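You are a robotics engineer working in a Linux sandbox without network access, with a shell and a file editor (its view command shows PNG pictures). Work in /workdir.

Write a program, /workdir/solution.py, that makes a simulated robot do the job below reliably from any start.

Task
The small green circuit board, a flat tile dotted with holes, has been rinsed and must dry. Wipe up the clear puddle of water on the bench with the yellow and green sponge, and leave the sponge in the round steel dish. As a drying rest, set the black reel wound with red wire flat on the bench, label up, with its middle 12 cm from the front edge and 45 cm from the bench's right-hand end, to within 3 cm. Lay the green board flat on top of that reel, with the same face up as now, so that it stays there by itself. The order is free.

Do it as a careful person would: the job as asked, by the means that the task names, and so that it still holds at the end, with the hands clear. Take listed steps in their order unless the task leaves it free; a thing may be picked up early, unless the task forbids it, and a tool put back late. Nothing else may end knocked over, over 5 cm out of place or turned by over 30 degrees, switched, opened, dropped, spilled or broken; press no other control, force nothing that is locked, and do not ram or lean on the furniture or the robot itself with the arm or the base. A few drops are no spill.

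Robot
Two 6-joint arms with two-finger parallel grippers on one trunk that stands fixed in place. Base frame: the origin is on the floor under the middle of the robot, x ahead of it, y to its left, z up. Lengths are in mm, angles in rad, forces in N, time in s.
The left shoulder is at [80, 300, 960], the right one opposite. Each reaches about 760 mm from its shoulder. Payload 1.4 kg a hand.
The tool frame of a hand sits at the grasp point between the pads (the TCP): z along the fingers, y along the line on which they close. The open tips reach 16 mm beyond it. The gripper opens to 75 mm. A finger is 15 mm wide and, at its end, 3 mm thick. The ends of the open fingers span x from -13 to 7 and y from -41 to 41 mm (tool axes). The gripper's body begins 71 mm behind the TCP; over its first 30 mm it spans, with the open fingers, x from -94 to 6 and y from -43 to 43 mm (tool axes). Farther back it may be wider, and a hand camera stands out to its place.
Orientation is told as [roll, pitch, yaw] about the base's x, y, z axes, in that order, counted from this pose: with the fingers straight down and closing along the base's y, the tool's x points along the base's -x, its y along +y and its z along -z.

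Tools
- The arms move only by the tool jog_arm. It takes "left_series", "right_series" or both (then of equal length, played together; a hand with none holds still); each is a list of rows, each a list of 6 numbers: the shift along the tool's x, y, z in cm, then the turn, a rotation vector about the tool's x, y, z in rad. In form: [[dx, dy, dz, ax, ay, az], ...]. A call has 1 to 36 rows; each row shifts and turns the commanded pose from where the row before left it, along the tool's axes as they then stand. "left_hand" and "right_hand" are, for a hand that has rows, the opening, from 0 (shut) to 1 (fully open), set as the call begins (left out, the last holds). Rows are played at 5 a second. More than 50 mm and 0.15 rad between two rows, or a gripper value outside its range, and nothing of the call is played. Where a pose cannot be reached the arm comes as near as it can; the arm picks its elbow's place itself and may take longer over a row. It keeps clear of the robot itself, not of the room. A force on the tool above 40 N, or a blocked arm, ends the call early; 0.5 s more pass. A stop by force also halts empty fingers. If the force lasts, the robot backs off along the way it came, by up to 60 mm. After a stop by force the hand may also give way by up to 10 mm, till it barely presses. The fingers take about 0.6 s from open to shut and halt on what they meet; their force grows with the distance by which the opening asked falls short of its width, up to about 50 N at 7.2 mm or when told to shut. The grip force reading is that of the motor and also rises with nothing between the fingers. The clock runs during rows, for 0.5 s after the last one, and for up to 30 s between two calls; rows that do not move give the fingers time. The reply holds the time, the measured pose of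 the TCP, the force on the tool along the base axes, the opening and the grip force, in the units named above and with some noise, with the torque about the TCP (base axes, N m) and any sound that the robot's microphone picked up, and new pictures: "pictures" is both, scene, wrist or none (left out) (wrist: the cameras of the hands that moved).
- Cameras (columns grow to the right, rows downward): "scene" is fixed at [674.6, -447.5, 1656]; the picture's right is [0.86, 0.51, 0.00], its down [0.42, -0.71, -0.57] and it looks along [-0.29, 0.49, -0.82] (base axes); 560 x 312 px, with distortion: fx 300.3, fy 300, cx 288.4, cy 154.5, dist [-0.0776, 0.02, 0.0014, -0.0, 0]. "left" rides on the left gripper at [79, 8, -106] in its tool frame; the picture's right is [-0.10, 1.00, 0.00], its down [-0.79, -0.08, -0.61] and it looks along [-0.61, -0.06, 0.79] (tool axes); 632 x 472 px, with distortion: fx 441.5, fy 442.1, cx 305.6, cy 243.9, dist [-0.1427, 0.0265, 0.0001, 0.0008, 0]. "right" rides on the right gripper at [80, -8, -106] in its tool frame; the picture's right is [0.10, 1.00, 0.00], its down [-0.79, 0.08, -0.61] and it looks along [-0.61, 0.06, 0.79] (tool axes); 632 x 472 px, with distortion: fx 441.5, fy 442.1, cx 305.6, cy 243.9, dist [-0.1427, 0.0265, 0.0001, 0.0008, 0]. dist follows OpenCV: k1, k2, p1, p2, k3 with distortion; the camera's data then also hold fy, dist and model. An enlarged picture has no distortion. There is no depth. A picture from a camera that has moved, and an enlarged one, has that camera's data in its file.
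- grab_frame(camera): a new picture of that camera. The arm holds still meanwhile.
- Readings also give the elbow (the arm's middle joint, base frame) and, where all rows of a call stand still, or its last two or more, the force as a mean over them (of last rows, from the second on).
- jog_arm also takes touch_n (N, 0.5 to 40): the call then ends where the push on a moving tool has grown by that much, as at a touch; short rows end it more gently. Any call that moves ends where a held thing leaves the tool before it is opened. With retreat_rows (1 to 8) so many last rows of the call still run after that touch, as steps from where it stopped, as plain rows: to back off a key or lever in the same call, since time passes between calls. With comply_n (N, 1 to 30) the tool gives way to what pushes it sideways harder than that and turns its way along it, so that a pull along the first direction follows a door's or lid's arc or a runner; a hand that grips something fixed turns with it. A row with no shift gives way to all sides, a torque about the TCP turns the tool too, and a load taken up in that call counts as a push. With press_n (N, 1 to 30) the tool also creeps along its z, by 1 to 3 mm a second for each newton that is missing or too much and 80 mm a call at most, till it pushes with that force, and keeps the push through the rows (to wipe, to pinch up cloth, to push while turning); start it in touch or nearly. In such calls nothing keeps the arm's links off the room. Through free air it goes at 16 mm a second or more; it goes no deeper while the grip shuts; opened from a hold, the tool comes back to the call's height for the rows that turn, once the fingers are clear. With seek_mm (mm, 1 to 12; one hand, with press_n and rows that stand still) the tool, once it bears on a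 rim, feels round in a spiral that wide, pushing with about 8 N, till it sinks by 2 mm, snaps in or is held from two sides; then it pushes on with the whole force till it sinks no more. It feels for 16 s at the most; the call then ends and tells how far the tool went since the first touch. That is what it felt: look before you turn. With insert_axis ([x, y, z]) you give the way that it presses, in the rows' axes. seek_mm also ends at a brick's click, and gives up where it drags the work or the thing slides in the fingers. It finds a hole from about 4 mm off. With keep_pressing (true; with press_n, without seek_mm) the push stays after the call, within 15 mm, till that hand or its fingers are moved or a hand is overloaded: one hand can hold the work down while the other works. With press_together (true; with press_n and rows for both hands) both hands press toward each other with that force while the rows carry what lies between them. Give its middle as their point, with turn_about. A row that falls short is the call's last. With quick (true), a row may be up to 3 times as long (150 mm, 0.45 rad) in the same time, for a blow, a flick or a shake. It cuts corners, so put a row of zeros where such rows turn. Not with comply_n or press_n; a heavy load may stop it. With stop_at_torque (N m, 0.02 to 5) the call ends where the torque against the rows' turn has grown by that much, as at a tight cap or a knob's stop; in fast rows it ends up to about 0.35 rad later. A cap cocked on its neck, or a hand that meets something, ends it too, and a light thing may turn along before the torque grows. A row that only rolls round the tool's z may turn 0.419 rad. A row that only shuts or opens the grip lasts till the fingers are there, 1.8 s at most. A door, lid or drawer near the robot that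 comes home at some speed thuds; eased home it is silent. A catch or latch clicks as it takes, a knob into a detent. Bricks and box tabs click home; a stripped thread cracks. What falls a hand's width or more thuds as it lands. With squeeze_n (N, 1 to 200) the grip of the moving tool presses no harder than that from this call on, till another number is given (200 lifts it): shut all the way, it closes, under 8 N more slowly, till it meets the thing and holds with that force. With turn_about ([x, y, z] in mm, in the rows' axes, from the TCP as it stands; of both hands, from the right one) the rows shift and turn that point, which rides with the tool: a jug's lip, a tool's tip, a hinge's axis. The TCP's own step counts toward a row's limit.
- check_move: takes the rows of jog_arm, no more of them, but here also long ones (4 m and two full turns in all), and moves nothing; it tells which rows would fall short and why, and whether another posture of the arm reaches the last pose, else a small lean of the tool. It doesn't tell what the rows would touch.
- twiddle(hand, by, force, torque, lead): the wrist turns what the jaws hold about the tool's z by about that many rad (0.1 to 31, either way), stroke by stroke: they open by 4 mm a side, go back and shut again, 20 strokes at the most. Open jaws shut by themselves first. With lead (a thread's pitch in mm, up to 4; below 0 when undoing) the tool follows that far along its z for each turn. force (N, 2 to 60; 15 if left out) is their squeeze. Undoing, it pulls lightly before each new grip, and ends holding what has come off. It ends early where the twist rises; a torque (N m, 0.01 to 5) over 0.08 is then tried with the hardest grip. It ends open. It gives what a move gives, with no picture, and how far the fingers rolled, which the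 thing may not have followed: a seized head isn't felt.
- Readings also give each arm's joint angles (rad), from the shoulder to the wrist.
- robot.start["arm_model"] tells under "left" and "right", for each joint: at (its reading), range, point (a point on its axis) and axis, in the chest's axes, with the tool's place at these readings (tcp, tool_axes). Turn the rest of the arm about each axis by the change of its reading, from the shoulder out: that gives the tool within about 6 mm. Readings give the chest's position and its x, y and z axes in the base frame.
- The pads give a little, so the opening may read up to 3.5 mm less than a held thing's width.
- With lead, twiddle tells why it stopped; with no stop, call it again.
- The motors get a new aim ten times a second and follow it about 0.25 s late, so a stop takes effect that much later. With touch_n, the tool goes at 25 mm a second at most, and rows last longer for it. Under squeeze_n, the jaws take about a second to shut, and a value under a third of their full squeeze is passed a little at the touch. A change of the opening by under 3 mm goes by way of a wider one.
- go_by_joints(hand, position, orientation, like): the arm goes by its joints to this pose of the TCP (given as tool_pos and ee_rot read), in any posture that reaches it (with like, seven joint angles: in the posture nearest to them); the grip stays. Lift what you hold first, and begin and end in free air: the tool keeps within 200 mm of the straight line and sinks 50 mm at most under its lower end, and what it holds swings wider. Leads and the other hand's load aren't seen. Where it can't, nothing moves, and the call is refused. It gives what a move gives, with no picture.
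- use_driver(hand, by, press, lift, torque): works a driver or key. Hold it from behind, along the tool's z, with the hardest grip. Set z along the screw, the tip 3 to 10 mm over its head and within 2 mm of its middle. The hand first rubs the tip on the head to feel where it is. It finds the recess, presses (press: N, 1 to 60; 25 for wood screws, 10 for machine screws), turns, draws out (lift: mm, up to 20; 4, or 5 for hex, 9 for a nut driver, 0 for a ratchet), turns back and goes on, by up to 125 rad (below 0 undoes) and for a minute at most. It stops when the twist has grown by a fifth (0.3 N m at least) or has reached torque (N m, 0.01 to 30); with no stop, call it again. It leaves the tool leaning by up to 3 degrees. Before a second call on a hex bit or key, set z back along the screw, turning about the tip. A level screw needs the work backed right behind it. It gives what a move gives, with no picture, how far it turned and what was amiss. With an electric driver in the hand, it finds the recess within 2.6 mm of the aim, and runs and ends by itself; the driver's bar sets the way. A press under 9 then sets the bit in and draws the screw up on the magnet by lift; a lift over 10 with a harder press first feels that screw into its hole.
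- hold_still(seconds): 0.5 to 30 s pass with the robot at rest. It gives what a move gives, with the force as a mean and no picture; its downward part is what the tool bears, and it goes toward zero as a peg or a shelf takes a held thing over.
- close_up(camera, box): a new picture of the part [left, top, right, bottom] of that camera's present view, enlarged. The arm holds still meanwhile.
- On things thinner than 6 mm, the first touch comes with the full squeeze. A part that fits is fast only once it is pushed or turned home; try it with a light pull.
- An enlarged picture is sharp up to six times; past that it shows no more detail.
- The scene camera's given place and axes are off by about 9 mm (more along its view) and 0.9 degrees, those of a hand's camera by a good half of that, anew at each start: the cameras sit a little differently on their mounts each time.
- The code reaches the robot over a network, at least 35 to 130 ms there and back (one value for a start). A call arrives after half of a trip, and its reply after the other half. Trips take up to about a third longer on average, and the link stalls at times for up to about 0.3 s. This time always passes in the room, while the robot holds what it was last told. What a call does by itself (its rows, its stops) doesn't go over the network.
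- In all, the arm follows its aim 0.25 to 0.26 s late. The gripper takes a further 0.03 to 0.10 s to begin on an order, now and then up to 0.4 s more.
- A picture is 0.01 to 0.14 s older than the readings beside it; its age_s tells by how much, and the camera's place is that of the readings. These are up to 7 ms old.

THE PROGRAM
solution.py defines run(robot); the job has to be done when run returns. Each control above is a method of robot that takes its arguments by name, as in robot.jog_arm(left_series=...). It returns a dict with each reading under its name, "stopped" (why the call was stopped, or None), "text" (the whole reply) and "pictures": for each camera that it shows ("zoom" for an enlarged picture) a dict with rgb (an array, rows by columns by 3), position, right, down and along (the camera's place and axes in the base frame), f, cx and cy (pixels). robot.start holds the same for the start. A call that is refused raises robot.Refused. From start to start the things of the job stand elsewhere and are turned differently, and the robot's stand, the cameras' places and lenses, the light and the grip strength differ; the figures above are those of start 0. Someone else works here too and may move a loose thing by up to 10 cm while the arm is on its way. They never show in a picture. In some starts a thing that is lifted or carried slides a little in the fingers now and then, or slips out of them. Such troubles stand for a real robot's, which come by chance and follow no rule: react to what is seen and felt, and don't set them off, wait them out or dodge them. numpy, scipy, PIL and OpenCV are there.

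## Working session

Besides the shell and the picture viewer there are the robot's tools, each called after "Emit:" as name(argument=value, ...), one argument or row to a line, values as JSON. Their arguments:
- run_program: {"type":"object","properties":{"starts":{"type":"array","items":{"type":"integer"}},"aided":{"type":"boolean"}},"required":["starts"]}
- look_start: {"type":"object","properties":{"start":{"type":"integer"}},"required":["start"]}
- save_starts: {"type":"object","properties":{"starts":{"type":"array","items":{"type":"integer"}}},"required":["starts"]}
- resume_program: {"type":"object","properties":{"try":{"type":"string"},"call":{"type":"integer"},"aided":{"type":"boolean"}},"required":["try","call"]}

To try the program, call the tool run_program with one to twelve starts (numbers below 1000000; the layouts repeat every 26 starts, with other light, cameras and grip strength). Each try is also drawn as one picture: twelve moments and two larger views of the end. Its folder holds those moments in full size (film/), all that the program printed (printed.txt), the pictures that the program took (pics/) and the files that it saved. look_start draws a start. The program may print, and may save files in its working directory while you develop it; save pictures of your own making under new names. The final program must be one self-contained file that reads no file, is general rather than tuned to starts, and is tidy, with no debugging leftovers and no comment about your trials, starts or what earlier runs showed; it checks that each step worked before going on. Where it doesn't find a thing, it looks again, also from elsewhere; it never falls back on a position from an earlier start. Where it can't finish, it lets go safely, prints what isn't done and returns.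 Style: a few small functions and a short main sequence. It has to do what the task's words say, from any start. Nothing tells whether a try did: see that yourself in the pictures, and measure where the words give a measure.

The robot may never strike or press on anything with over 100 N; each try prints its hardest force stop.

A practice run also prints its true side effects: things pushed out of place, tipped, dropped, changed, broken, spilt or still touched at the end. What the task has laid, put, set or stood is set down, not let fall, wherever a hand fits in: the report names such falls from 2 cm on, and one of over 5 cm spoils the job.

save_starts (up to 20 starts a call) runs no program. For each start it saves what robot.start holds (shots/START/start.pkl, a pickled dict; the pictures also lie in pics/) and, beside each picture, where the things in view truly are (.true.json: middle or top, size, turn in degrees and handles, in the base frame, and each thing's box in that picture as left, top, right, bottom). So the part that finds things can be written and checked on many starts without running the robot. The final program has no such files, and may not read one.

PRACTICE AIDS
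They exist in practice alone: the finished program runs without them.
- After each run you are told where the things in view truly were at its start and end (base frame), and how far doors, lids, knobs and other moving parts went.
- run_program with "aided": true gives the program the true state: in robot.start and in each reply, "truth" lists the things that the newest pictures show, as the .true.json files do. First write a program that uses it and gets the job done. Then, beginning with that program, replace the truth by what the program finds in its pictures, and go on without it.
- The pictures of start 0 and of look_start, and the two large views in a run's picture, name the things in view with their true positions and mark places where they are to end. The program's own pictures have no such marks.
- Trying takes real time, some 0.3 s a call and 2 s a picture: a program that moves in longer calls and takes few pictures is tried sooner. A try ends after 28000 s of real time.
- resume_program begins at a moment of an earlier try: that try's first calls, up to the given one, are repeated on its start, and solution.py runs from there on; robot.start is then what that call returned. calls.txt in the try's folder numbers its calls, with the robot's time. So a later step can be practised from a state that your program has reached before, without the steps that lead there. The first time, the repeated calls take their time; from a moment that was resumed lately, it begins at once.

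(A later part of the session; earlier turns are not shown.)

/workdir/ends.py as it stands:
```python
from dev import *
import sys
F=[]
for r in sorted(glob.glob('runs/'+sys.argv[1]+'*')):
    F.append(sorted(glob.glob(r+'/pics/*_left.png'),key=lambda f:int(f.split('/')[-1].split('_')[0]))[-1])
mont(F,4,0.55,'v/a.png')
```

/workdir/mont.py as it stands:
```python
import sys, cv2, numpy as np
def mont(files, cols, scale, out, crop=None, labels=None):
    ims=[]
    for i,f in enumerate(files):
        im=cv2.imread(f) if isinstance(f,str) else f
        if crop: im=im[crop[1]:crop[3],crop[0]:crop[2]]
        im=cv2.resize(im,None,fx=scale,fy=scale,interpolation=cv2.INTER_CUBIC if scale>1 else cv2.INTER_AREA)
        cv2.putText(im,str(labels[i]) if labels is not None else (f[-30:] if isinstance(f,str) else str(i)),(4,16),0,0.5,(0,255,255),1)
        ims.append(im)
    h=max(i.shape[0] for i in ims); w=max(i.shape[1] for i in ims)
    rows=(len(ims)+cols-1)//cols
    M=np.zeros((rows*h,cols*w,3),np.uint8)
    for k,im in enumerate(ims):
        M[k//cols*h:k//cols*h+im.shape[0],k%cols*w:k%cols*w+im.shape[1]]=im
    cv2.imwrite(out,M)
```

Emit:
run_program(
  starts=[2600,2601,3903,6505,9106,15608,26010,39012,41614,65016,130018,520022],
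)

```text
start 2600: the program ran to its end; ended at 279 s after 187 calls; force stops 0; side effects: none; picture: runs/029_start2600/film.png
truly, at the start (base frame, mm): sponge middle [482.0, -38.0, 876.0]; steel parts dish middle [446.0, -239.0, 881.0], turned 70.0 degrees; red wire reel middle [480.0, 210.0, 875.0], turned -90.0 degrees; lab bench top top [450.0, 350.0, 860.0], turned -90.0 degrees; green practice board middle [520.0, 90.0, 864.0], turned -90.0 degrees; rechargeable aa cell middle [600.0, 200.0, 867.0], turned 8.0 degrees; rechargeable aa cell middle [615.0, 235.0, 867.0], turned -18.0 degrees; cell tester middle [630.0, 330.0, 880.0], turned -90.0 degrees; 680 ohm resistor strip middle [600.0, 430.0, 861.0], turned -73.0 degrees; rechargeable aa cell middle [595.0, 145.0, 867.0], turned 40.0 degrees; cross screwdriver middle [600.0, 0.0, 875.0], turned -85.0 degrees; pliers middle [613.0, 578.0, 868.0], turned -80.0 degrees; marker pen middle [665.0, 0.0, 869.0], turned -76.0 degrees
truly, at the end (base frame, mm): sponge middle [446.0, -235.0, 890.0]; steel parts dish middle [446.0, -239.0, 881.0], turned 70.0 degrees; red wire reel middle [421.0, 31.0, 875.0], turned -114.0 degrees; lab bench top top [450.0, 350.0, 860.0], turned -90.0 degrees; green practice board middle [423.0, 28.0, 887.0], turned -125.0 degrees; 680 ohm resistor strip middle [600.0, 430.0, 861.0], turned -73.0 degrees; rechargeable aa cell middle [600.0, 200.0, 867.0], turned 8.0 degrees; cell tester middle [630.0, 330.0, 880.0], turned -90.0 degrees; rechargeable aa cell middle [615.0, 235.0, 867.0], turned -18.0 degrees; rechargeable aa cell middle [595.0, 145.0, 867.0], turned 40.0 degrees; rechargeable aa cell middle [650.0, 160.0, 867.0], turned -65.0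 degrees; pliers middle [613.0, 578.0, 868.0], turned -80.0 degrees
truly, parts that move: cell test button slides from 0 (shut) to 2 (open) mm: -0 at the start, -0 to -0 on the way, -0 at the end; scale power button slides from 0 (shut) to 2 (open) mm: -0 at the start, -0 to -0 on the way, -0 at the end; scale tare button slides from 0 (shut) to 2 (open) mm: -0 at the start, -0 to -0 on the way, -0 at the end; tester spring contact slides from 0 (shut) to 5 (open) mm: -0 at the start, -0 to -0 on the way, -0 at the end; charger spring contact slides from 0 (shut) to 5 (open) mm: -0 at the start, -0 to -0 on the way, -0 at the end

start 2601: the program ran to its end; ended at 294 s after 197 calls; force stops 0; side effects: none; picture: runs/029_start2601/film.png
truly, at the start (base frame, mm): sponge middle [495.0, -25.0, 876.0]; steel parts dish middle [581.0, -211.0, 881.0], turned -88.0 degrees; red wire reel middle [530.0, 210.0, 875.0], turned -90.0 degrees; lab bench top top [500.0, 350.0, 860.0], turned -90.0 degrees; green practice board middle [570.0, 90.0, 864.0], turned -90.0 degrees; rechargeable aa cell middle [650.0, 200.0, 867.0], turned 8.0 degrees; rechargeable aa cell middle [665.0, 235.0, 867.0], turned -18.0 degrees; rechargeable aa cell middle [645.0, 145.0, 867.0], turned 40.0 degrees; rechargeable aa cell middle [700.0, 160.0, 867.0], turned -65.0 degrees; cross screwdriver middle [650.0, 0.0, 875.0], turned -85.0 degrees; scale power button middle [777.0, 170.0, 888.0], slid to -0.0 (shut 0.0, open 2.0); scale tare button middle [777.0, 110.0, 888.0], slid to -0.0 (shut 0.0, open 2.0); marker pen middle [715.0, 0.0, 869.0], turned -76.0 degrees; safety goggles middle [830.0, -100.0, 897.0], turned -90.0 degrees
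truly, at the end (base frame, mm): sponge middle [584.0, -213.0, 890.0]; steel parts dish middle [581.0, -211.0, 881.0], turned -88.0 degrees; red wire reel middle [477.0, 33.0, 875.0], turned -127.0 degrees; green practice board middle [479.0, 30.0, 887.0], turned -122.0 degrees; rechargeable aa cell middle [650.0, 200.0, 867.0], turned 8.0 degrees; rechargeable aa cell middle [665.0, 235.0, 867.0], turned -18.0 degrees; rechargeable aa cell middle [645.0, 145.0, 867.0], turned 40.0 degrees
truly, parts that move: scale power button slides from 0 (shut) to 2 (open) mm: -0 at the start, -0 to -0 on the way, -0 at the end; scale tare button slides from 0 (shut) to 2 (open) mm: -0 at the start, -0 to -0 on the way, -0 at the end; cell test button slides from 0 (shut) to 2 (open) mm: -0 at the start, -0 to -0 on the way, -0 at the end; tester spring contact slides from 0 (shut) to 5 (open) mm: -0 at the start, -0 to -0 on the way, -0 at the end; flux remover bottle trigger turns from 0 (shut) to 20 (open) degrees: -0 at the start, -0 to -0 on the way, -0 at the end; charger spring contact slides from 0 (shut) to 5 (open) mm: -0 at the start, -0 to -0 on the way, -0 at the end

start 3903: the program ran to its end; ended at 309 s after 209 calls; force stops 0; side effects: none; picture: runs/029_start3903/film.png
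truly, at the start (base frame, mm): sponge middle [476.0, 1.0, 876.0]; steel parts dish middle [480.0, -194.0, 881.0], turned -140.0 degrees; red wire reel middle [530.0, 260.0, 875.0], turned -90.0 degrees; lab bench top top [500.0, 400.0, 860.0], turned -90.0 degrees; green practice board middle [570.0, 140.0, 864.0], turned -90.0 degrees; rechargeable aa cell middle [650.0, 250.0, 867.0], turned 8.0 degrees; rechargeable aa cell middle [665.0, 285.0, 867.0], turned -18.0 degrees; rechargeable aa cell middle [645.0, 195.0, 867.0], turned 40.0 degrees; cell tester middle [680.0, 380.0, 880.0], turned -90.0 degrees; 680 ohm resistor strip middle [650.0, 480.0, 861.0], turned -73.0 degrees; rechargeable aa cell middle [700.0, 210.0, 867.0], turned -65.0 degrees; cross screwdriver middle [650.0, 50.0, 875.0], turned -85.0 degrees; insulating tape middle [730.0, 490.0, 869.0], turned -90.0 degrees; marker pen middle [715.0, 50.0, 869.0], turned -76.0 degrees; pliers middle [663.0, 628.0, 868.0], turned -80.0 degrees
truly, at the end (base frame, mm): sponge middle [483.0, -196.0, 890.0]; steel parts dish middle [480.0, -194.0, 881.0], turned -140.0 degrees; red wire reel middle [470.0, 75.0, 875.0], turned -114.0 degrees; lab bench top top [500.0, 400.0, 860.0], turned -90.0 degrees; green practice board middle [470.0, 72.0, 887.0], turned -119.0 degrees; rechargeable aa cell middle [650.0, 250.0, 867.0], turned 8.0 degrees; rechargeable aa cell middle [645.0, 195.0, 867.0], turned 40.0 degrees; rechargeable aa cell middle [665.0, 285.0, 867.0], turned -18.0 degrees; cell tester middle [680.0, 380.0, 880.0], turned -90.0 degrees; 680 ohm resistor strip middle [650.0, 480.0, 861.0], turned -73.0 degrees
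truly, parts that move: scale tare button slides from 0 (shut) to 2 (open) mm: -0 at the start, -0 to -0 on the way, -0 at the end; scale power button slides from 0 (shut) to 2 (open) mm: -0 at the start, -0 to -0 on the way, -0 at the end; tester spring contact slides from 0 (shut) to 5 (open) mm: -0 at the start, -0 to -0 on the way, -0 at the end; cell test button slides from 0 (shut) to 2 (open) mm: -0 at the start, -0 to -0 on the way, -0 at the end; charger spring contact slides from 0 (shut) to 5 (open) mm: -0 at the start, -0 to -0 on the way, -0 at the end

start 6505: the program ran to its end; ended at 286 s after 186 calls; force stops 0; side effects: none; picture: runs/029_start6505/film.png
truly, at the start (base frame, mm): sponge middle [444.0, -23.0, 876.0]; steel parts dish middle [377.0, -190.0, 881.0], turned -67.0 degrees; red wire reel middle [480.0, 210.0, 875.0], turned -90.0 degrees; lab bench top top [450.0, 350.0, 860.0], turned -90.0 degrees; green practice board middle [520.0, 90.0, 864.0], turned -90.0 degrees; rechargeable aa cell middle [600.0, 200.0, 867.0], turned 8.0 degrees; rechargeable aa cell middle [615.0, 235.0, 867.0], turned -18.0 degrees; cell test button middle [630.0, 308.0, 891.0], slid to -0.0 (shut 0.0, open 2.0); cell tester middle [630.0, 330.0, 880.0], turned -90.0 degrees; rechargeable aa cell middle [595.0, 145.0, 867.0], turned 40.0 degrees; rechargeable aa cell middle [650.0, 160.0, 867.0], turned -65.0 degrees; safety goggles middle [780.0, -100.0, 897.0], turned -90.0 degrees; cross screwdriver middle [600.0, 0.0, 875.0], turned -85.0 degrees; marker pen middle [665.0, 0.0, 869.0], turned -76.0 degrees; pliers middle [613.0, 578.0, 868.0], turned -80.0 degrees; scale power button middle [727.0, 170.0, 888.0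], slid to -0.0 (shut 0.0, open 2.0)
truly, at the end (base frame, mm): sponge middle [379.0, -192.0, 890.0]; steel parts dish middle [377.0, -190.0, 881.0], turned -67.0 degrees; red wire reel middle [424.0, 32.0, 875.0], turned -116.0 degrees; lab bench top top [450.0, 350.0, 860.0], turned -90.0 degrees; green practice board middle [426.0, 30.0, 887.0], turned -125.0 degrees; rechargeable aa cell middle [600.0, 200.0, 867.0], turned 8.0 degrees; cell test button middle [630.0, 308.0, 891.0], slid to -0.0 (shut 0.0, open 2.0); rechargeable aa cell middle [615.0, 235.0, 867.0], turned -18.0 degrees; cell tester middle [630.0, 330.0, 880.0], turned -90.0 degrees; rechargeable aa cell middle [595.0, 145.0, 867.0], turned 40.0 degrees; rechargeable aa cell middle [650.0, 160.0, 867.0], turned -65.0 degrees
truly, parts that move: cell test button slides from 0 (shut) to 2 (open) mm: -0 at the start, -0 to -0 on the way, -0 at the end; scale power button slides from 0 (shut) to 2 (open) mm: -0 at the start, -0 to -0 on the way, -0 at the end; scale tare button slides from 0 (shut) to 2 (open) mm: -0 at the start, -0 to -0 on the way, -0 at the end; tester spring contact slides from 0 (shut) to 5 (open) mm: -0 at the start, -0 to -0 on the way, -0 at the end

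start 9106: the program ran to its end; ended at 346 s after 231 calls; force stops 0; side effects: none; picture: runs/029_start9106/film.png
truly, at the start (base frame, mm): sponge middle [373.0, -33.0, 876.0]; steel parts dish middle [432.0, -254.0, 881.0], turned 136.0 degrees; red wire reel middle [480.0, 210.0, 875.0], turned -90.0 degrees; lab bench top top [450.0, 350.0, 860.0], turned -90.0 degrees; green practice board middle [520.0, 90.0, 864.0], turned -90.0 degrees; rechargeable aa cell middle [600.0, 200.0, 867.0], turned 8.0 degrees; rechargeable aa cell middle [615.0, 235.0, 867.0], turned -18.0 degrees; cross screwdriver middle [600.0, 0.0, 875.0], turned -85.0 degrees; pliers middle [613.0, 578.0, 868.0], turned -80.0 degrees; marker pen middle [665.0, 0.0, 869.0], turned -76.0 degrees
truly, at the end (base frame, mm): sponge middle [433.0, -252.0, 890.0]; steel parts dish middle [432.0, -254.0, 881.0], turned 135.0 degrees; red wire reel middle [430.0, 34.0, 875.0], turned -118.0 degrees; lab bench top top [450.0, 350.0, 860.0], turned -90.0 degrees; green practice board middle [429.0, 33.0, 887.0], turned -126.0 degrees; rechargeable aa cell middle [600.0, 200.0, 867.0], turned 8.0 degrees; rechargeable aa cell middle [595.0, 145.0, 867.0], turned 40.0 degrees; rechargeable aa cell middle [650.0, 160.0, 867.0], turned -65.0 degrees; cross screwdriver middle [600.0, 0.0, 875.0], turned -85.0 degrees
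truly, parts that move: tester spring contact slides from 0 (shut) to 5 (open) mm: -0 at the start, -0 to -0 on the way, -0 at the end; cell test button slides from 0 (shut) to 2 (open) mm: -0 at the start, -0 to -0 on the way, -0 at the end; scale power button slides from 0 (shut) to 2 (open) mm: -0 at the start, -0 to -0 on the way, -0 at the end; scale tare button slides from 0 (shut) to 2 (open) mm: -0 at the start, -0 to -0 on the way, -0 at the end
Trouble: stopped in row 5 (left hand): the held thing left the tool; the commanded pose is now the measured one

start 15608: the program ran to its end; ended at 323 s after 210 calls; force stops 0; side effects: none; picture: runs/029_start15608/film.png
truly, at the start (base frame, mm): sponge middle [510.0, -30.0, 876.0]; steel parts dish middle [540.0, -239.0, 881.0], turned -109.0 degrees; red wire reel middle [530.0, 210.0, 875.0], turned -90.0 degrees; lab bench top top [500.0, 350.0, 860.0], turned -90.0 degrees; green practice board middle [570.0, 90.0, 864.0], turned -90.0 degrees; rechargeable aa cell middle [650.0, 200.0, 867.0], turned 8.0 degrees; cell tester middle [680.0, 330.0, 880.0], turned -90.0 degrees; rechargeable aa cell middle [645.0, 145.0, 867.0], turned 40.0 degrees; pliers middle [663.0, 578.0, 868.0], turned -80.0 degrees; cross screwdriver middle [650.0, 0.0, 875.0], turned -85.0 degrees
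truly, at the end (base frame, mm): sponge middle [541.0, -241.0, 890.0]; steel parts dish middle [540.0, -239.0, 881.0], turned -109.0 degrees; red wire reel middle [470.0, 26.0, 875.0], turned -114.0 degrees; lab bench top top [500.0, 350.0, 860.0], turned -90.0 degrees; green practice board middle [472.0, 22.0, 887.0], turned -123.0 degrees; rechargeable aa cell middle [650.0, 200.0, 867.0], turned 8.0 degrees; cell tester middle [680.0, 330.0, 880.0], turned -90.0 degrees; rechargeable aa cell middle [645.0, 145.0, 867.0], turned 40.0 degrees
truly, parts that move: cell test button slides from 0 (shut) to 2 (open) mm: -0 at the start, -0 to -0 on the way, -0 at the end; scale tare button slides from 0 (shut) to 2 (open) mm: -0 at the start, -0 to -0 on the way, -0 at the end; scale power button slides from 0 (shut) to 2 (open) mm: -0 at the start, -0 to -0 on the way, -0 at the end; tester spring contact slides from 0 (shut) to 5 (open) mm: -0 at the start, -0 to -0 on the way, -0 at the end; charger spring contact slides from 0 (shut) to 5 (open) mm: -0 at the start, -0 to -0 on the way, -0 at the end

start 26010: the program ran to its end; ended at 367 s after 240 calls; force stops 0; side effects: none; picture: runs/029_start26010/film.png
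truly, at the start (base frame, mm): sponge middle [398.0, -81.0, 876.0]; steel parts dish middle [468.0, -251.0, 881.0], turned 140.0 degrees; red wire reel middle [480.0, 210.0, 875.0], turned -90.0 degrees; lab bench top top [450.0, 350.0, 860.0], turned -90.0 degrees; green practice board middle [520.0, 90.0, 864.0], turned -90.0 degrees; rechargeable aa cell middle [600.0, 200.0, 867.0], turned 8.0 degrees; rechargeable aa cell middle [615.0, 235.0, 867.0], turned -18.0 degrees; cell tester middle [630.0, 330.0, 880.0], turned -90.0 degrees; 680 ohm resistor strip middle [600.0, 430.0, 861.0], turned -73.0 degrees; rechargeable aa cell middle [595.0, 145.0, 867.0], turned 40.0 degrees; rechargeable aa cell middle [650.0, 160.0, 867.0], turned -65.0 degrees; insulating tape middle [680.0, 440.0, 869.0], turned -90.0 degrees; cross screwdriver middle [600.0, 0.0, 875.0], turned -85.0 degrees; pliers middle [613.0, 578.0, 868.0], turned -80.0 degrees; scale power button middle [727.0, 170.0, 888.0], slid to -0.0 (shut 0.0, open 2.0); scale tare button middle [727.0, 110.0, 888.0], slid to -0.0 (shut 0.0, open 2.0)
truly, at the end (base frame, mm): sponge middle [470.0, -252.0, 890.0]; steel parts dish middle [468.0, -251.0, 881.0], turned 140.0 degrees; red wire reel middle [429.0, 36.0, 875.0], turned -111.0 degrees; lab bench top top [450.0, 350.0, 860.0], turned -90.0 degrees; green practice board middle [429.0, 34.0, 887.0], turned -125.0 degrees; 680 ohm resistor strip middle [600.0, 430.0, 861.0], turned -73.0 degrees; rechargeable aa cell middle [600.0, 200.0, 867.0], turned 8.0 degrees; rechargeable aa cell middle [615.0, 235.0, 867.0], turned -18.0 degrees; cell tester middle [630.0, 330.0, 880.0], turned -90.0 degrees; rechargeable aa cell middle [595.0, 145.0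, 867.0], turned 40.0 degrees; rechargeable aa cell middle [650.0, 160.0, 867.0], turned -65.0 degrees; insulating tape middle [680.0, 440.0, 869.0], turned -90.0 degrees; pliers middle [613.0, 578.0, 868.0], turned -80.0 degrees
truly, parts that move: scale power button slides from 0 (shut) to 2 (open) mm: -0 at the start, -0 to -0 on the way, -0 at the end; scale tare button slides from 0 (shut) to 2 (open) mm: -0 at the start, -0 to -0 on the way, -0 at the end; tester spring contact slides from 0 (shut) to 5 (open) mm: -0 at the start, -0 to -0 on the way, -0 at the end; cell test button slides from 0 (shut) to 2 (open) mm: -0 at the start, -0 to -0 on the way, -0 at the end
Trouble: stopped in row 4 (left hand): the held thing left the tool; the commanded pose is now the measured one

start 39012: the program ran to its end; ended at 357 s after 228 calls; force stops 0; side effects: none; picture: runs/029_start39012/film.png
truly, at the start (base frame, mm): sponge middle [518.0, -84.0, 876.0]; steel parts dish middle [406.0, -290.0, 881.0], turned -84.0 degrees; red wire reel middle [530.0, 160.0, 875.0], turned -90.0 degrees; lab bench top top [500.0, 300.0, 860.0], turned -90.0 degrees; green practice board middle [570.0, 40.0, 864.0], turned -90.0 degrees; cell tester middle [680.0, 280.0, 880.0], turned -90.0 degrees; rechargeable aa cell middle [665.0, 185.0, 867.0], turned -18.0 degrees; rechargeable aa cell middle [650.0, 150.0, 867.0], turned 8.0 degrees; cross screwdriver middle [650.0, -50.0, 875.0], turned -85.0 degrees; rechargeable aa cell middle [645.0, 95.0, 867.0], turned 40.0 degrees; marker pen middle [715.0, -50.0, 869.0], turned -76.0 degrees; safety goggles middle [830.0, -150.0, 897.0], turned -90.0 degrees; rechargeable aa cell middle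 [700.0, 110.0, 867.0], turned -65.0 degrees
truly, at the end (base frame, mm): sponge middle [408.0, -292.0, 890.0]; steel parts dish middle [406.0, -290.0, 881.0], turned -84.0 degrees; red wire reel middle [471.0, -18.0, 875.0], turned -112.0 degrees; lab bench top top [500.0, 300.0, 860.0], turned -90.0 degrees; green practice board middle [472.0, -21.0, 887.0], turned -127.0 degrees; rechargeable aa cell middle [650.0, 150.0, 867.0], turned 8.0 degrees; rechargeable aa cell middle [665.0, 185.0, 867.0], turned -18.0 degrees
truly, parts that move: tester spring contact slides from 0 (shut) to 5 (open) mm: -0 at the start, -0 to -0 on the way, -0 at the end; cell test button slides from 0 (shut) to 2 (open) mm: -0 at the start, -0 to -0 on the way, -0 at the end; scale power button slides from 0 (shut) to 2 (open) mm: -0 at the start, -0 to -0 on the way, -0 at the end; scale tare button slides from 0 (shut) to 2 (open) mm: -0 at the start, -0 to -0 on the way, -0 at the end; charger spring contact slides from 0 (shut) to 5 (open) mm: -0 at the start, -0 to -0 on the way, -0 at the end

start 41614: the program ran to its end; ended at 334 s after 221 calls; force stops 0; side effects: none; picture: runs/029_start41614/film.png
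truly, at the start (base frame, mm): sponge middle [560.0, -70.0, 876.0]; steel parts dish middle [460.0, -247.0, 881.0], turned -47.0 degrees; red wire reel middle [530.0, 210.0, 875.0], turned -90.0 degrees; lab bench top top [500.0, 350.0, 860.0], turned -90.0 degrees; green practice board middle [570.0, 90.0, 864.0], turned -90.0 degrees; rechargeable aa cell middle [650.0, 200.0, 867.0], turned 8.0 degrees; rechargeable aa cell middle [665.0, 235.0, 867.0], turned -18.0 degrees; cell test button middle [680.0, 308.0, 891.0], slid to -0.0 (shut 0.0, open 2.0); cell tester middle [680.0, 330.0, 880.0], turned -90.0 degrees; rechargeable aa cell middle [645.0, 145.0, 867.0], turned 40.0 degrees; rechargeable aa cell middle [700.0, 160.0, 867.0], turned -65.0 degrees; cross screwdriver middle [650.0, 0.0, 875.0], turned -85.0 degrees; pliers middle [663.0, 578.0, 868.0], turned -80.0 degrees; scale power button middle [777.0, 170.0, 888.0], slid to -0.0 (shut 0.0, open 2.0); scale tare button middle [777.0, 110.0, 888.0], slid to -0.0 (shut 0.0, open 2.0); marker pen middle [715.0, 0.0, 869.0], turned -76.0 degrees
truly, at the end (base frame, mm): sponge middle [463.0, -250.0, 890.0]; steel parts dish middle [460.0, -247.0, 881.0], turned -47.0 degrees; red wire reel middle [473.0, 25.0, 875.0], turned -108.0 degrees; lab bench top top [500.0, 350.0, 860.0], turned -90.0 degrees; green practice board middle [475.0, 22.0, 887.0], turned -123.0 degrees; rechargeable aa cell middle [650.0, 200.0, 867.0], turned 8.0 degrees; cell test button middle [680.0, 308.0, 891.0], slid to -0.0 (shut 0.0, open 2.0); rechargeable aa cell middle [665.0, 235.0, 867.0], turned -18.0 degrees; cell tester middle [680.0, 330.0, 880.0], turned -90.0 degrees; rechargeable aa cell middle [645.0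, 145.0, 867.0], turned 40.0 degrees
truly, parts that move: cell test button slides from 0 (shut) to 2 (open) mm: -0 at the start, -0 to -0 on the way, -0 at the end; scale power button slides from 0 (shut) to 2 (open) mm: -0 at the start, -0 to -0 on the way, -0 at the end; scale tare button slides from 0 (shut) to 2 (open) mm: -0 at the start, -0 to -0 on the way, -0 at the end; tester spring contact slides from 0 (shut) to 5 (open) mm: -0 at the start, -0 to -0 on the way, -0 at the end; top pedestal drawer slides from 0 (shut) to 455 (open) mm: 0 at the start, 0 to 0 on the way, 0 at the end

start 65016: the program ran to its end; ended at 284 s after 190 calls; force stops 0; side effects: none; picture: runs/029_start65016/film.png
truly, at the start (base frame, mm): sponge middle [467.0, 19.0, 876.0]; steel parts dish middle [474.0, -187.0, 881.0], turned -150.0 degrees; red wire reel middle [530.0, 210.0, 875.0], turned -90.0 degrees; lab bench top top [500.0, 350.0, 860.0], turned -90.0 degrees; green practice board middle [570.0, 90.0, 864.0], turned -90.0 degrees; rechargeable aa cell middle [650.0, 200.0, 867.0], turned 8.0 degrees; rechargeable aa cell middle [665.0, 235.0, 867.0], turned -18.0 degrees; cell tester middle [680.0, 330.0, 880.0], turned -90.0 degrees; 680 ohm resistor strip middle [650.0, 430.0, 861.0], turned -73.0 degrees; rechargeable aa cell middle [645.0, 145.0, 867.0], turned 40.0 degrees; rechargeable aa cell middle [700.0, 160.0, 867.0], turned -65.0 degrees; insulating tape middle [730.0, 440.0, 869.0], turned -90.0 degrees; cross screwdriver middle [650.0, 0.0, 875.0], turned -85.0 degrees; pliers middle [663.0, 578.0, 868.0], turned -80.0 degrees; scale power button middle [777.0, 170.0, 888.0], slid to -0.0 (shut 0.0, open 2.0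); scale tare button middle [777.0, 110.0, 888.0], slid to -0.0 (shut 0.0, open 2.0)
truly, at the end (base frame, mm): sponge middle [475.0, -188.0, 890.0]; steel parts dish middle [474.0, -187.0, 881.0], turned -150.0 degrees; red wire reel middle [472.0, 30.0, 875.0], turned -110.0 degrees; lab bench top top [500.0, 350.0, 860.0], turned -90.0 degrees; green practice board middle [471.0, 27.0, 887.0], turned -123.0 degrees; 680 ohm resistor strip middle [650.0, 430.0, 861.0], turned -73.0 degrees; rechargeable aa cell middle [650.0, 200.0, 867.0], turned 8.0 degrees; rechargeable aa cell middle [665.0, 235.0, 867.0], turned -18.0 degrees; cell tester middle [680.0, 330.0, 880.0], turned -90.0 degrees; rechargeable aa cell middle [645.0, 145.0, 867.0], turned 40.0 degrees
truly, parts that move: scale power button slides from 0 (shut) to 2 (open) mm: -0 at the start, -0 to -0 on the way, -0 at the end; scale tare button slides from 0 (shut) to 2 (open) mm: -0 at the start, -0 to -0 on the way, -0 at the end; cell test button slides from 0 (shut) to 2 (open) mm: -0 at the start, -0 to -0 on the way, -0 at the end; tester spring contact slides from 0 (shut) to 5 (open) mm: -0 at the start, -0 to -0 on the way, -0 at the end

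start 130018: the program ran to its end; ended at 321 s after 207 calls; force stops 0; side effects: none; picture: runs/029_start130018/film.png
truly, at the start (base frame, mm): sponge middle [529.0, -85.0, 876.0]; steel parts dish middle [517.0, -248.0, 881.0], turned 70.0 degrees; red wire reel middle [530.0, 160.0, 875.0], turned -90.0 degrees; lab bench top top [500.0, 300.0, 860.0], turned -90.0 degrees; green practice board middle [570.0, 40.0, 864.0], turned -90.0 degrees; 680 ohm resistor strip middle [650.0, 380.0, 861.0], turned -73.0 degrees; cell tester middle [680.0, 280.0, 880.0], turned -90.0 degrees; rechargeable aa cell middle [665.0, 185.0, 867.0], turned -18.0 degrees; rechargeable aa cell middle [650.0, 150.0, 867.0], turned 8.0 degrees; rechargeable aa cell middle [645.0, 95.0, 867.0], turned 40.0 degrees; pliers middle [663.0, 528.0, 868.0], turned -80.0 degrees; cross screwdriver middle [650.0, -50.0, 875.0], turned -85.0 degrees
truly, at the end (base frame, mm): sponge middle [519.0, -250.0, 890.0]; steel parts dish middle [517.0, -248.0, 881.0], turned 70.0 degrees; red wire reel middle [469.0, -23.0, 875.0], turned -112.0 degrees; lab bench top top [500.0, 300.0, 860.0], turned -90.0 degrees; green practice board middle [468.0, -22.0, 887.0], turned -56.0 degrees; 680 ohm resistor strip middle [650.0, 380.0, 861.0], turned -73.0 degrees; cell tester middle [680.0, 280.0, 880.0], turned -90.0 degrees; rechargeable aa cell middle [650.0, 150.0, 867.0], turned 8.0 degrees; rechargeable aa cell middle [665.0, 185.0, 867.0], turned -18.0 degrees
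truly, parts that move: tester spring contact slides from 0 (shut) to 5 (open) mm: -0 at the start, -0 to -0 on the way, -0 at the end; cell test button slides from 0 (shut) to 2 (open) mm: -0 at the start, -0 to -0 on the way, -0 at the end; scale power button slides from 0 (shut) to 2 (open) mm: -0 at the start, -0 to -0 on the way, -0 at the end; scale tare button slides from 0 (shut) to 2 (open) mm: -0 at the start, -0 to -0 on the way, -0 at the end; charger spring contact slides from 0 (shut) to 5 (open) mm: -0 at the start, -0 to -0 on the way, -0 at the end

start 520022: the program ran to its end; ended at 328 s after 214 calls; force stops 0; side effects: none; picture: runs/029_start520022/film.png
truly, at the start (base frame, mm): sponge middle [516.0, 33.0, 876.0]; steel parts dish middle [515.0, -171.0, 881.0], turned -125.0 degrees; red wire reel middle [580.0, 260.0, 875.0], turned -90.0 degrees; lab bench top top [550.0, 400.0, 860.0], turned -90.0 degrees; green practice board middle [620.0, 140.0, 864.0], turned -90.0 degrees; rechargeable aa cell middle [700.0, 250.0, 867.0], turned 8.0 degrees; rechargeable aa cell middle [695.0, 195.0, 867.0], turned 40.0 degrees; 680 ohm resistor strip middle [700.0, 480.0, 861.0], turned -73.0 degrees; cross screwdriver middle [700.0, 50.0, 875.0], turned -85.0 degrees
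truly, at the end (base frame, mm): sponge middle [516.0, -172.0, 890.0]; steel parts dish middle [515.0, -171.0, 881.0], turned -125.0 degrees; red wire reel middle [524.0, 81.0, 875.0], turned -108.0 degrees; lab bench top top [550.0, 400.0, 860.0], turned -90.0 degrees; green practice board middle [529.0, 79.0, 887.0], turned -114.0 degrees
truly, parts that move: tester spring contact slides from 0 (shut) to 5 (open) mm: -0 at the start, -0 to -0 on the way, -0 at the end; cell test button slides from 0 (shut) to 2 (open) mm: -0 at the start, -0 to -0 on the way, -0 at the end; scale tare button slides from 0 (shut) to 2 (open) mm: -0 at the start, -0 to -0 on the way, -0 at the end; scale power button slides from 0 (shut) to 2 (open) mm: -0 at the start, -0 to -0 on the way, -0 at the end
```

```bash
cd /workdir && md5sum solution.py final_v2.py && grep -c "" solution.py && grep -H "" runs/02[89]*/printed.txt | cut -c6-110 && python ends.py 029 && cp v/a.png v/b.png && python - <<'E'
from dev import *
def pics(r): return sorted(glob.glob(f'runs/{r}/pics/*_left.png'),key=lambda f:int(f.split('/')[-1].split('_')[0]))
mont(pics('029_start9106')[7:][:15]+pics('029_start26010')[7:][:15],6,0.35,'v/a.png')
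E
```

```text
08cb55b12091491059a6c7b329272346  solution.py
08cb55b12091491059a6c7b329272346  final_v2.py
1247
028_start20813/printed.txt:Trouble: stopped in row 5 (left hand): the held thing left the tool; the comma
029_start26010/printed.txt:Trouble: stopped in row 4 (left hand): the held thing left the tool; the comma
029_start9106/printed.txt:Trouble: stopped in row 5 (left hand): the held thing left the tool; the comman
```

View /workdir/v/b.png

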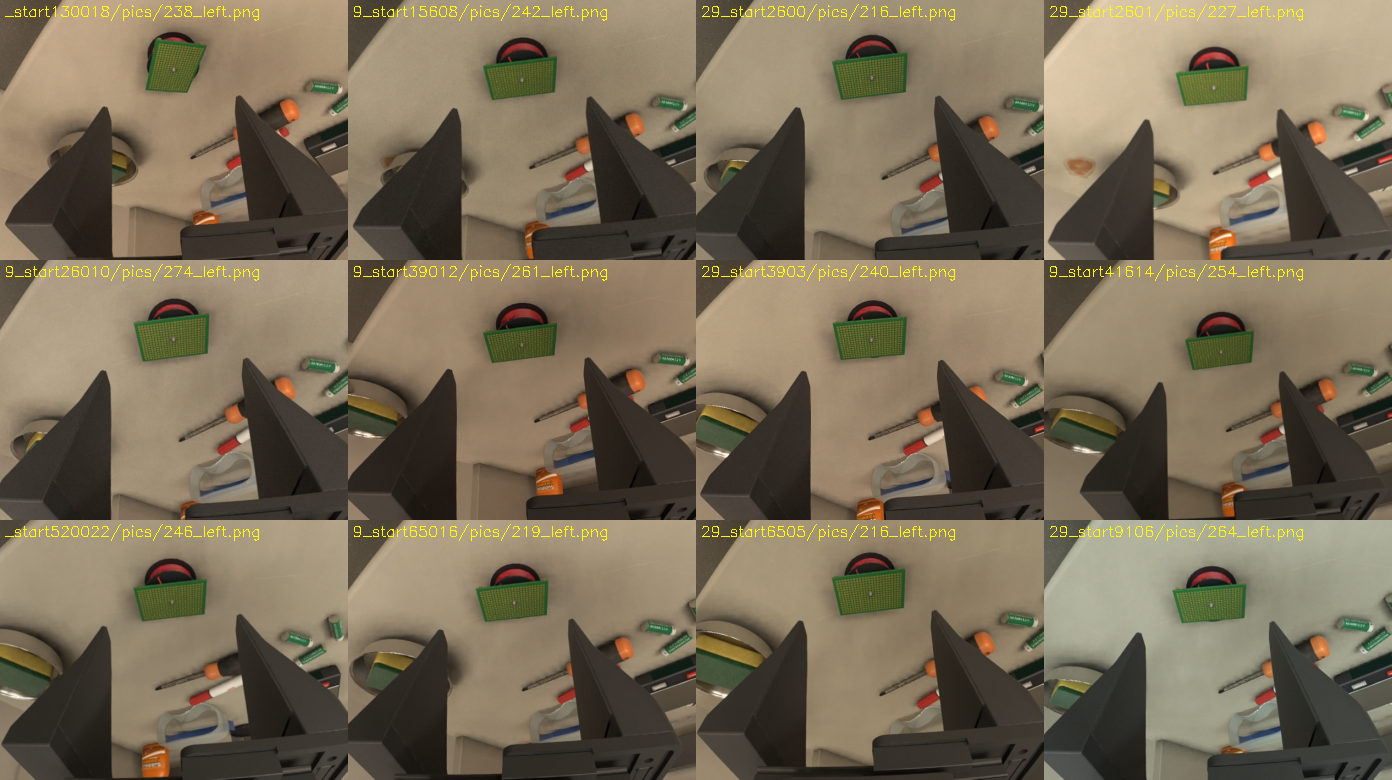

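View /workdir/v/a.png

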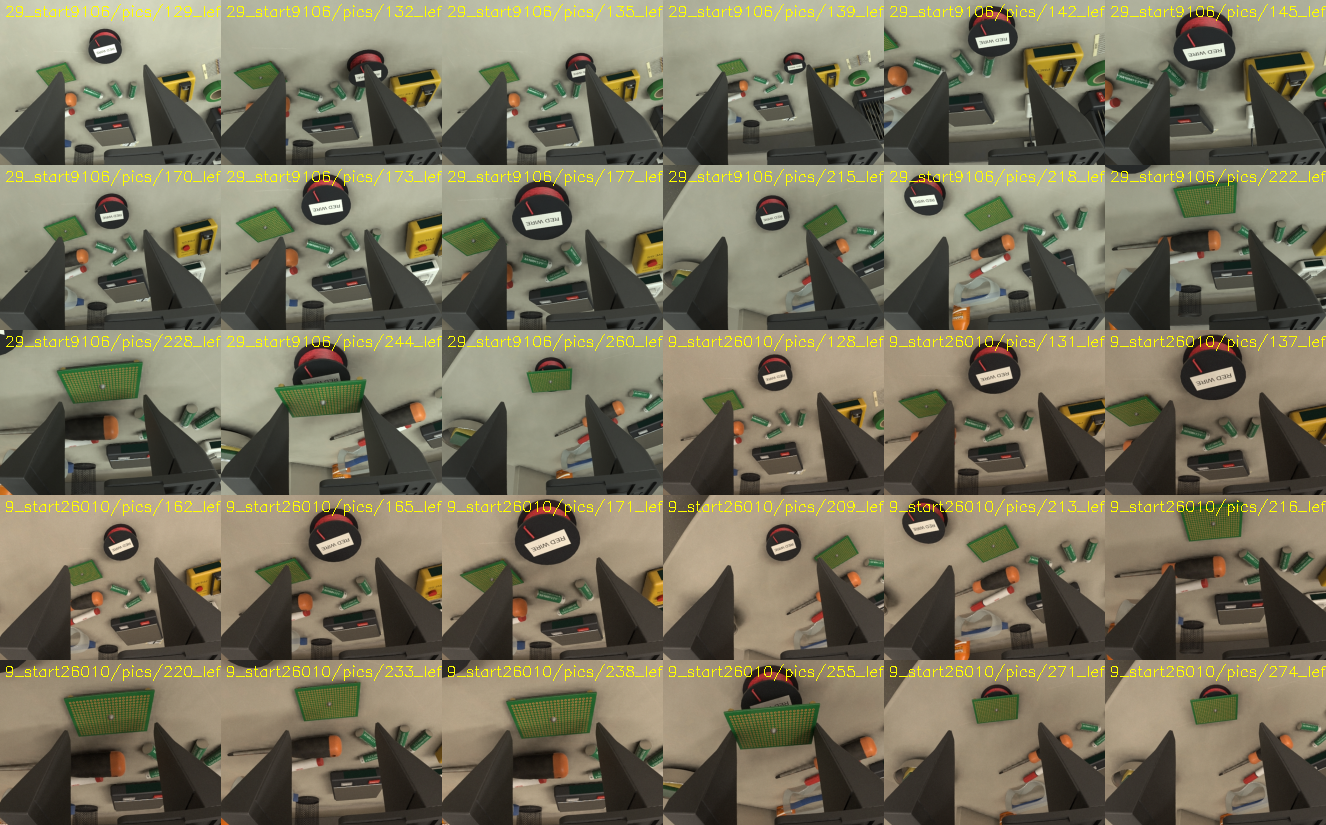

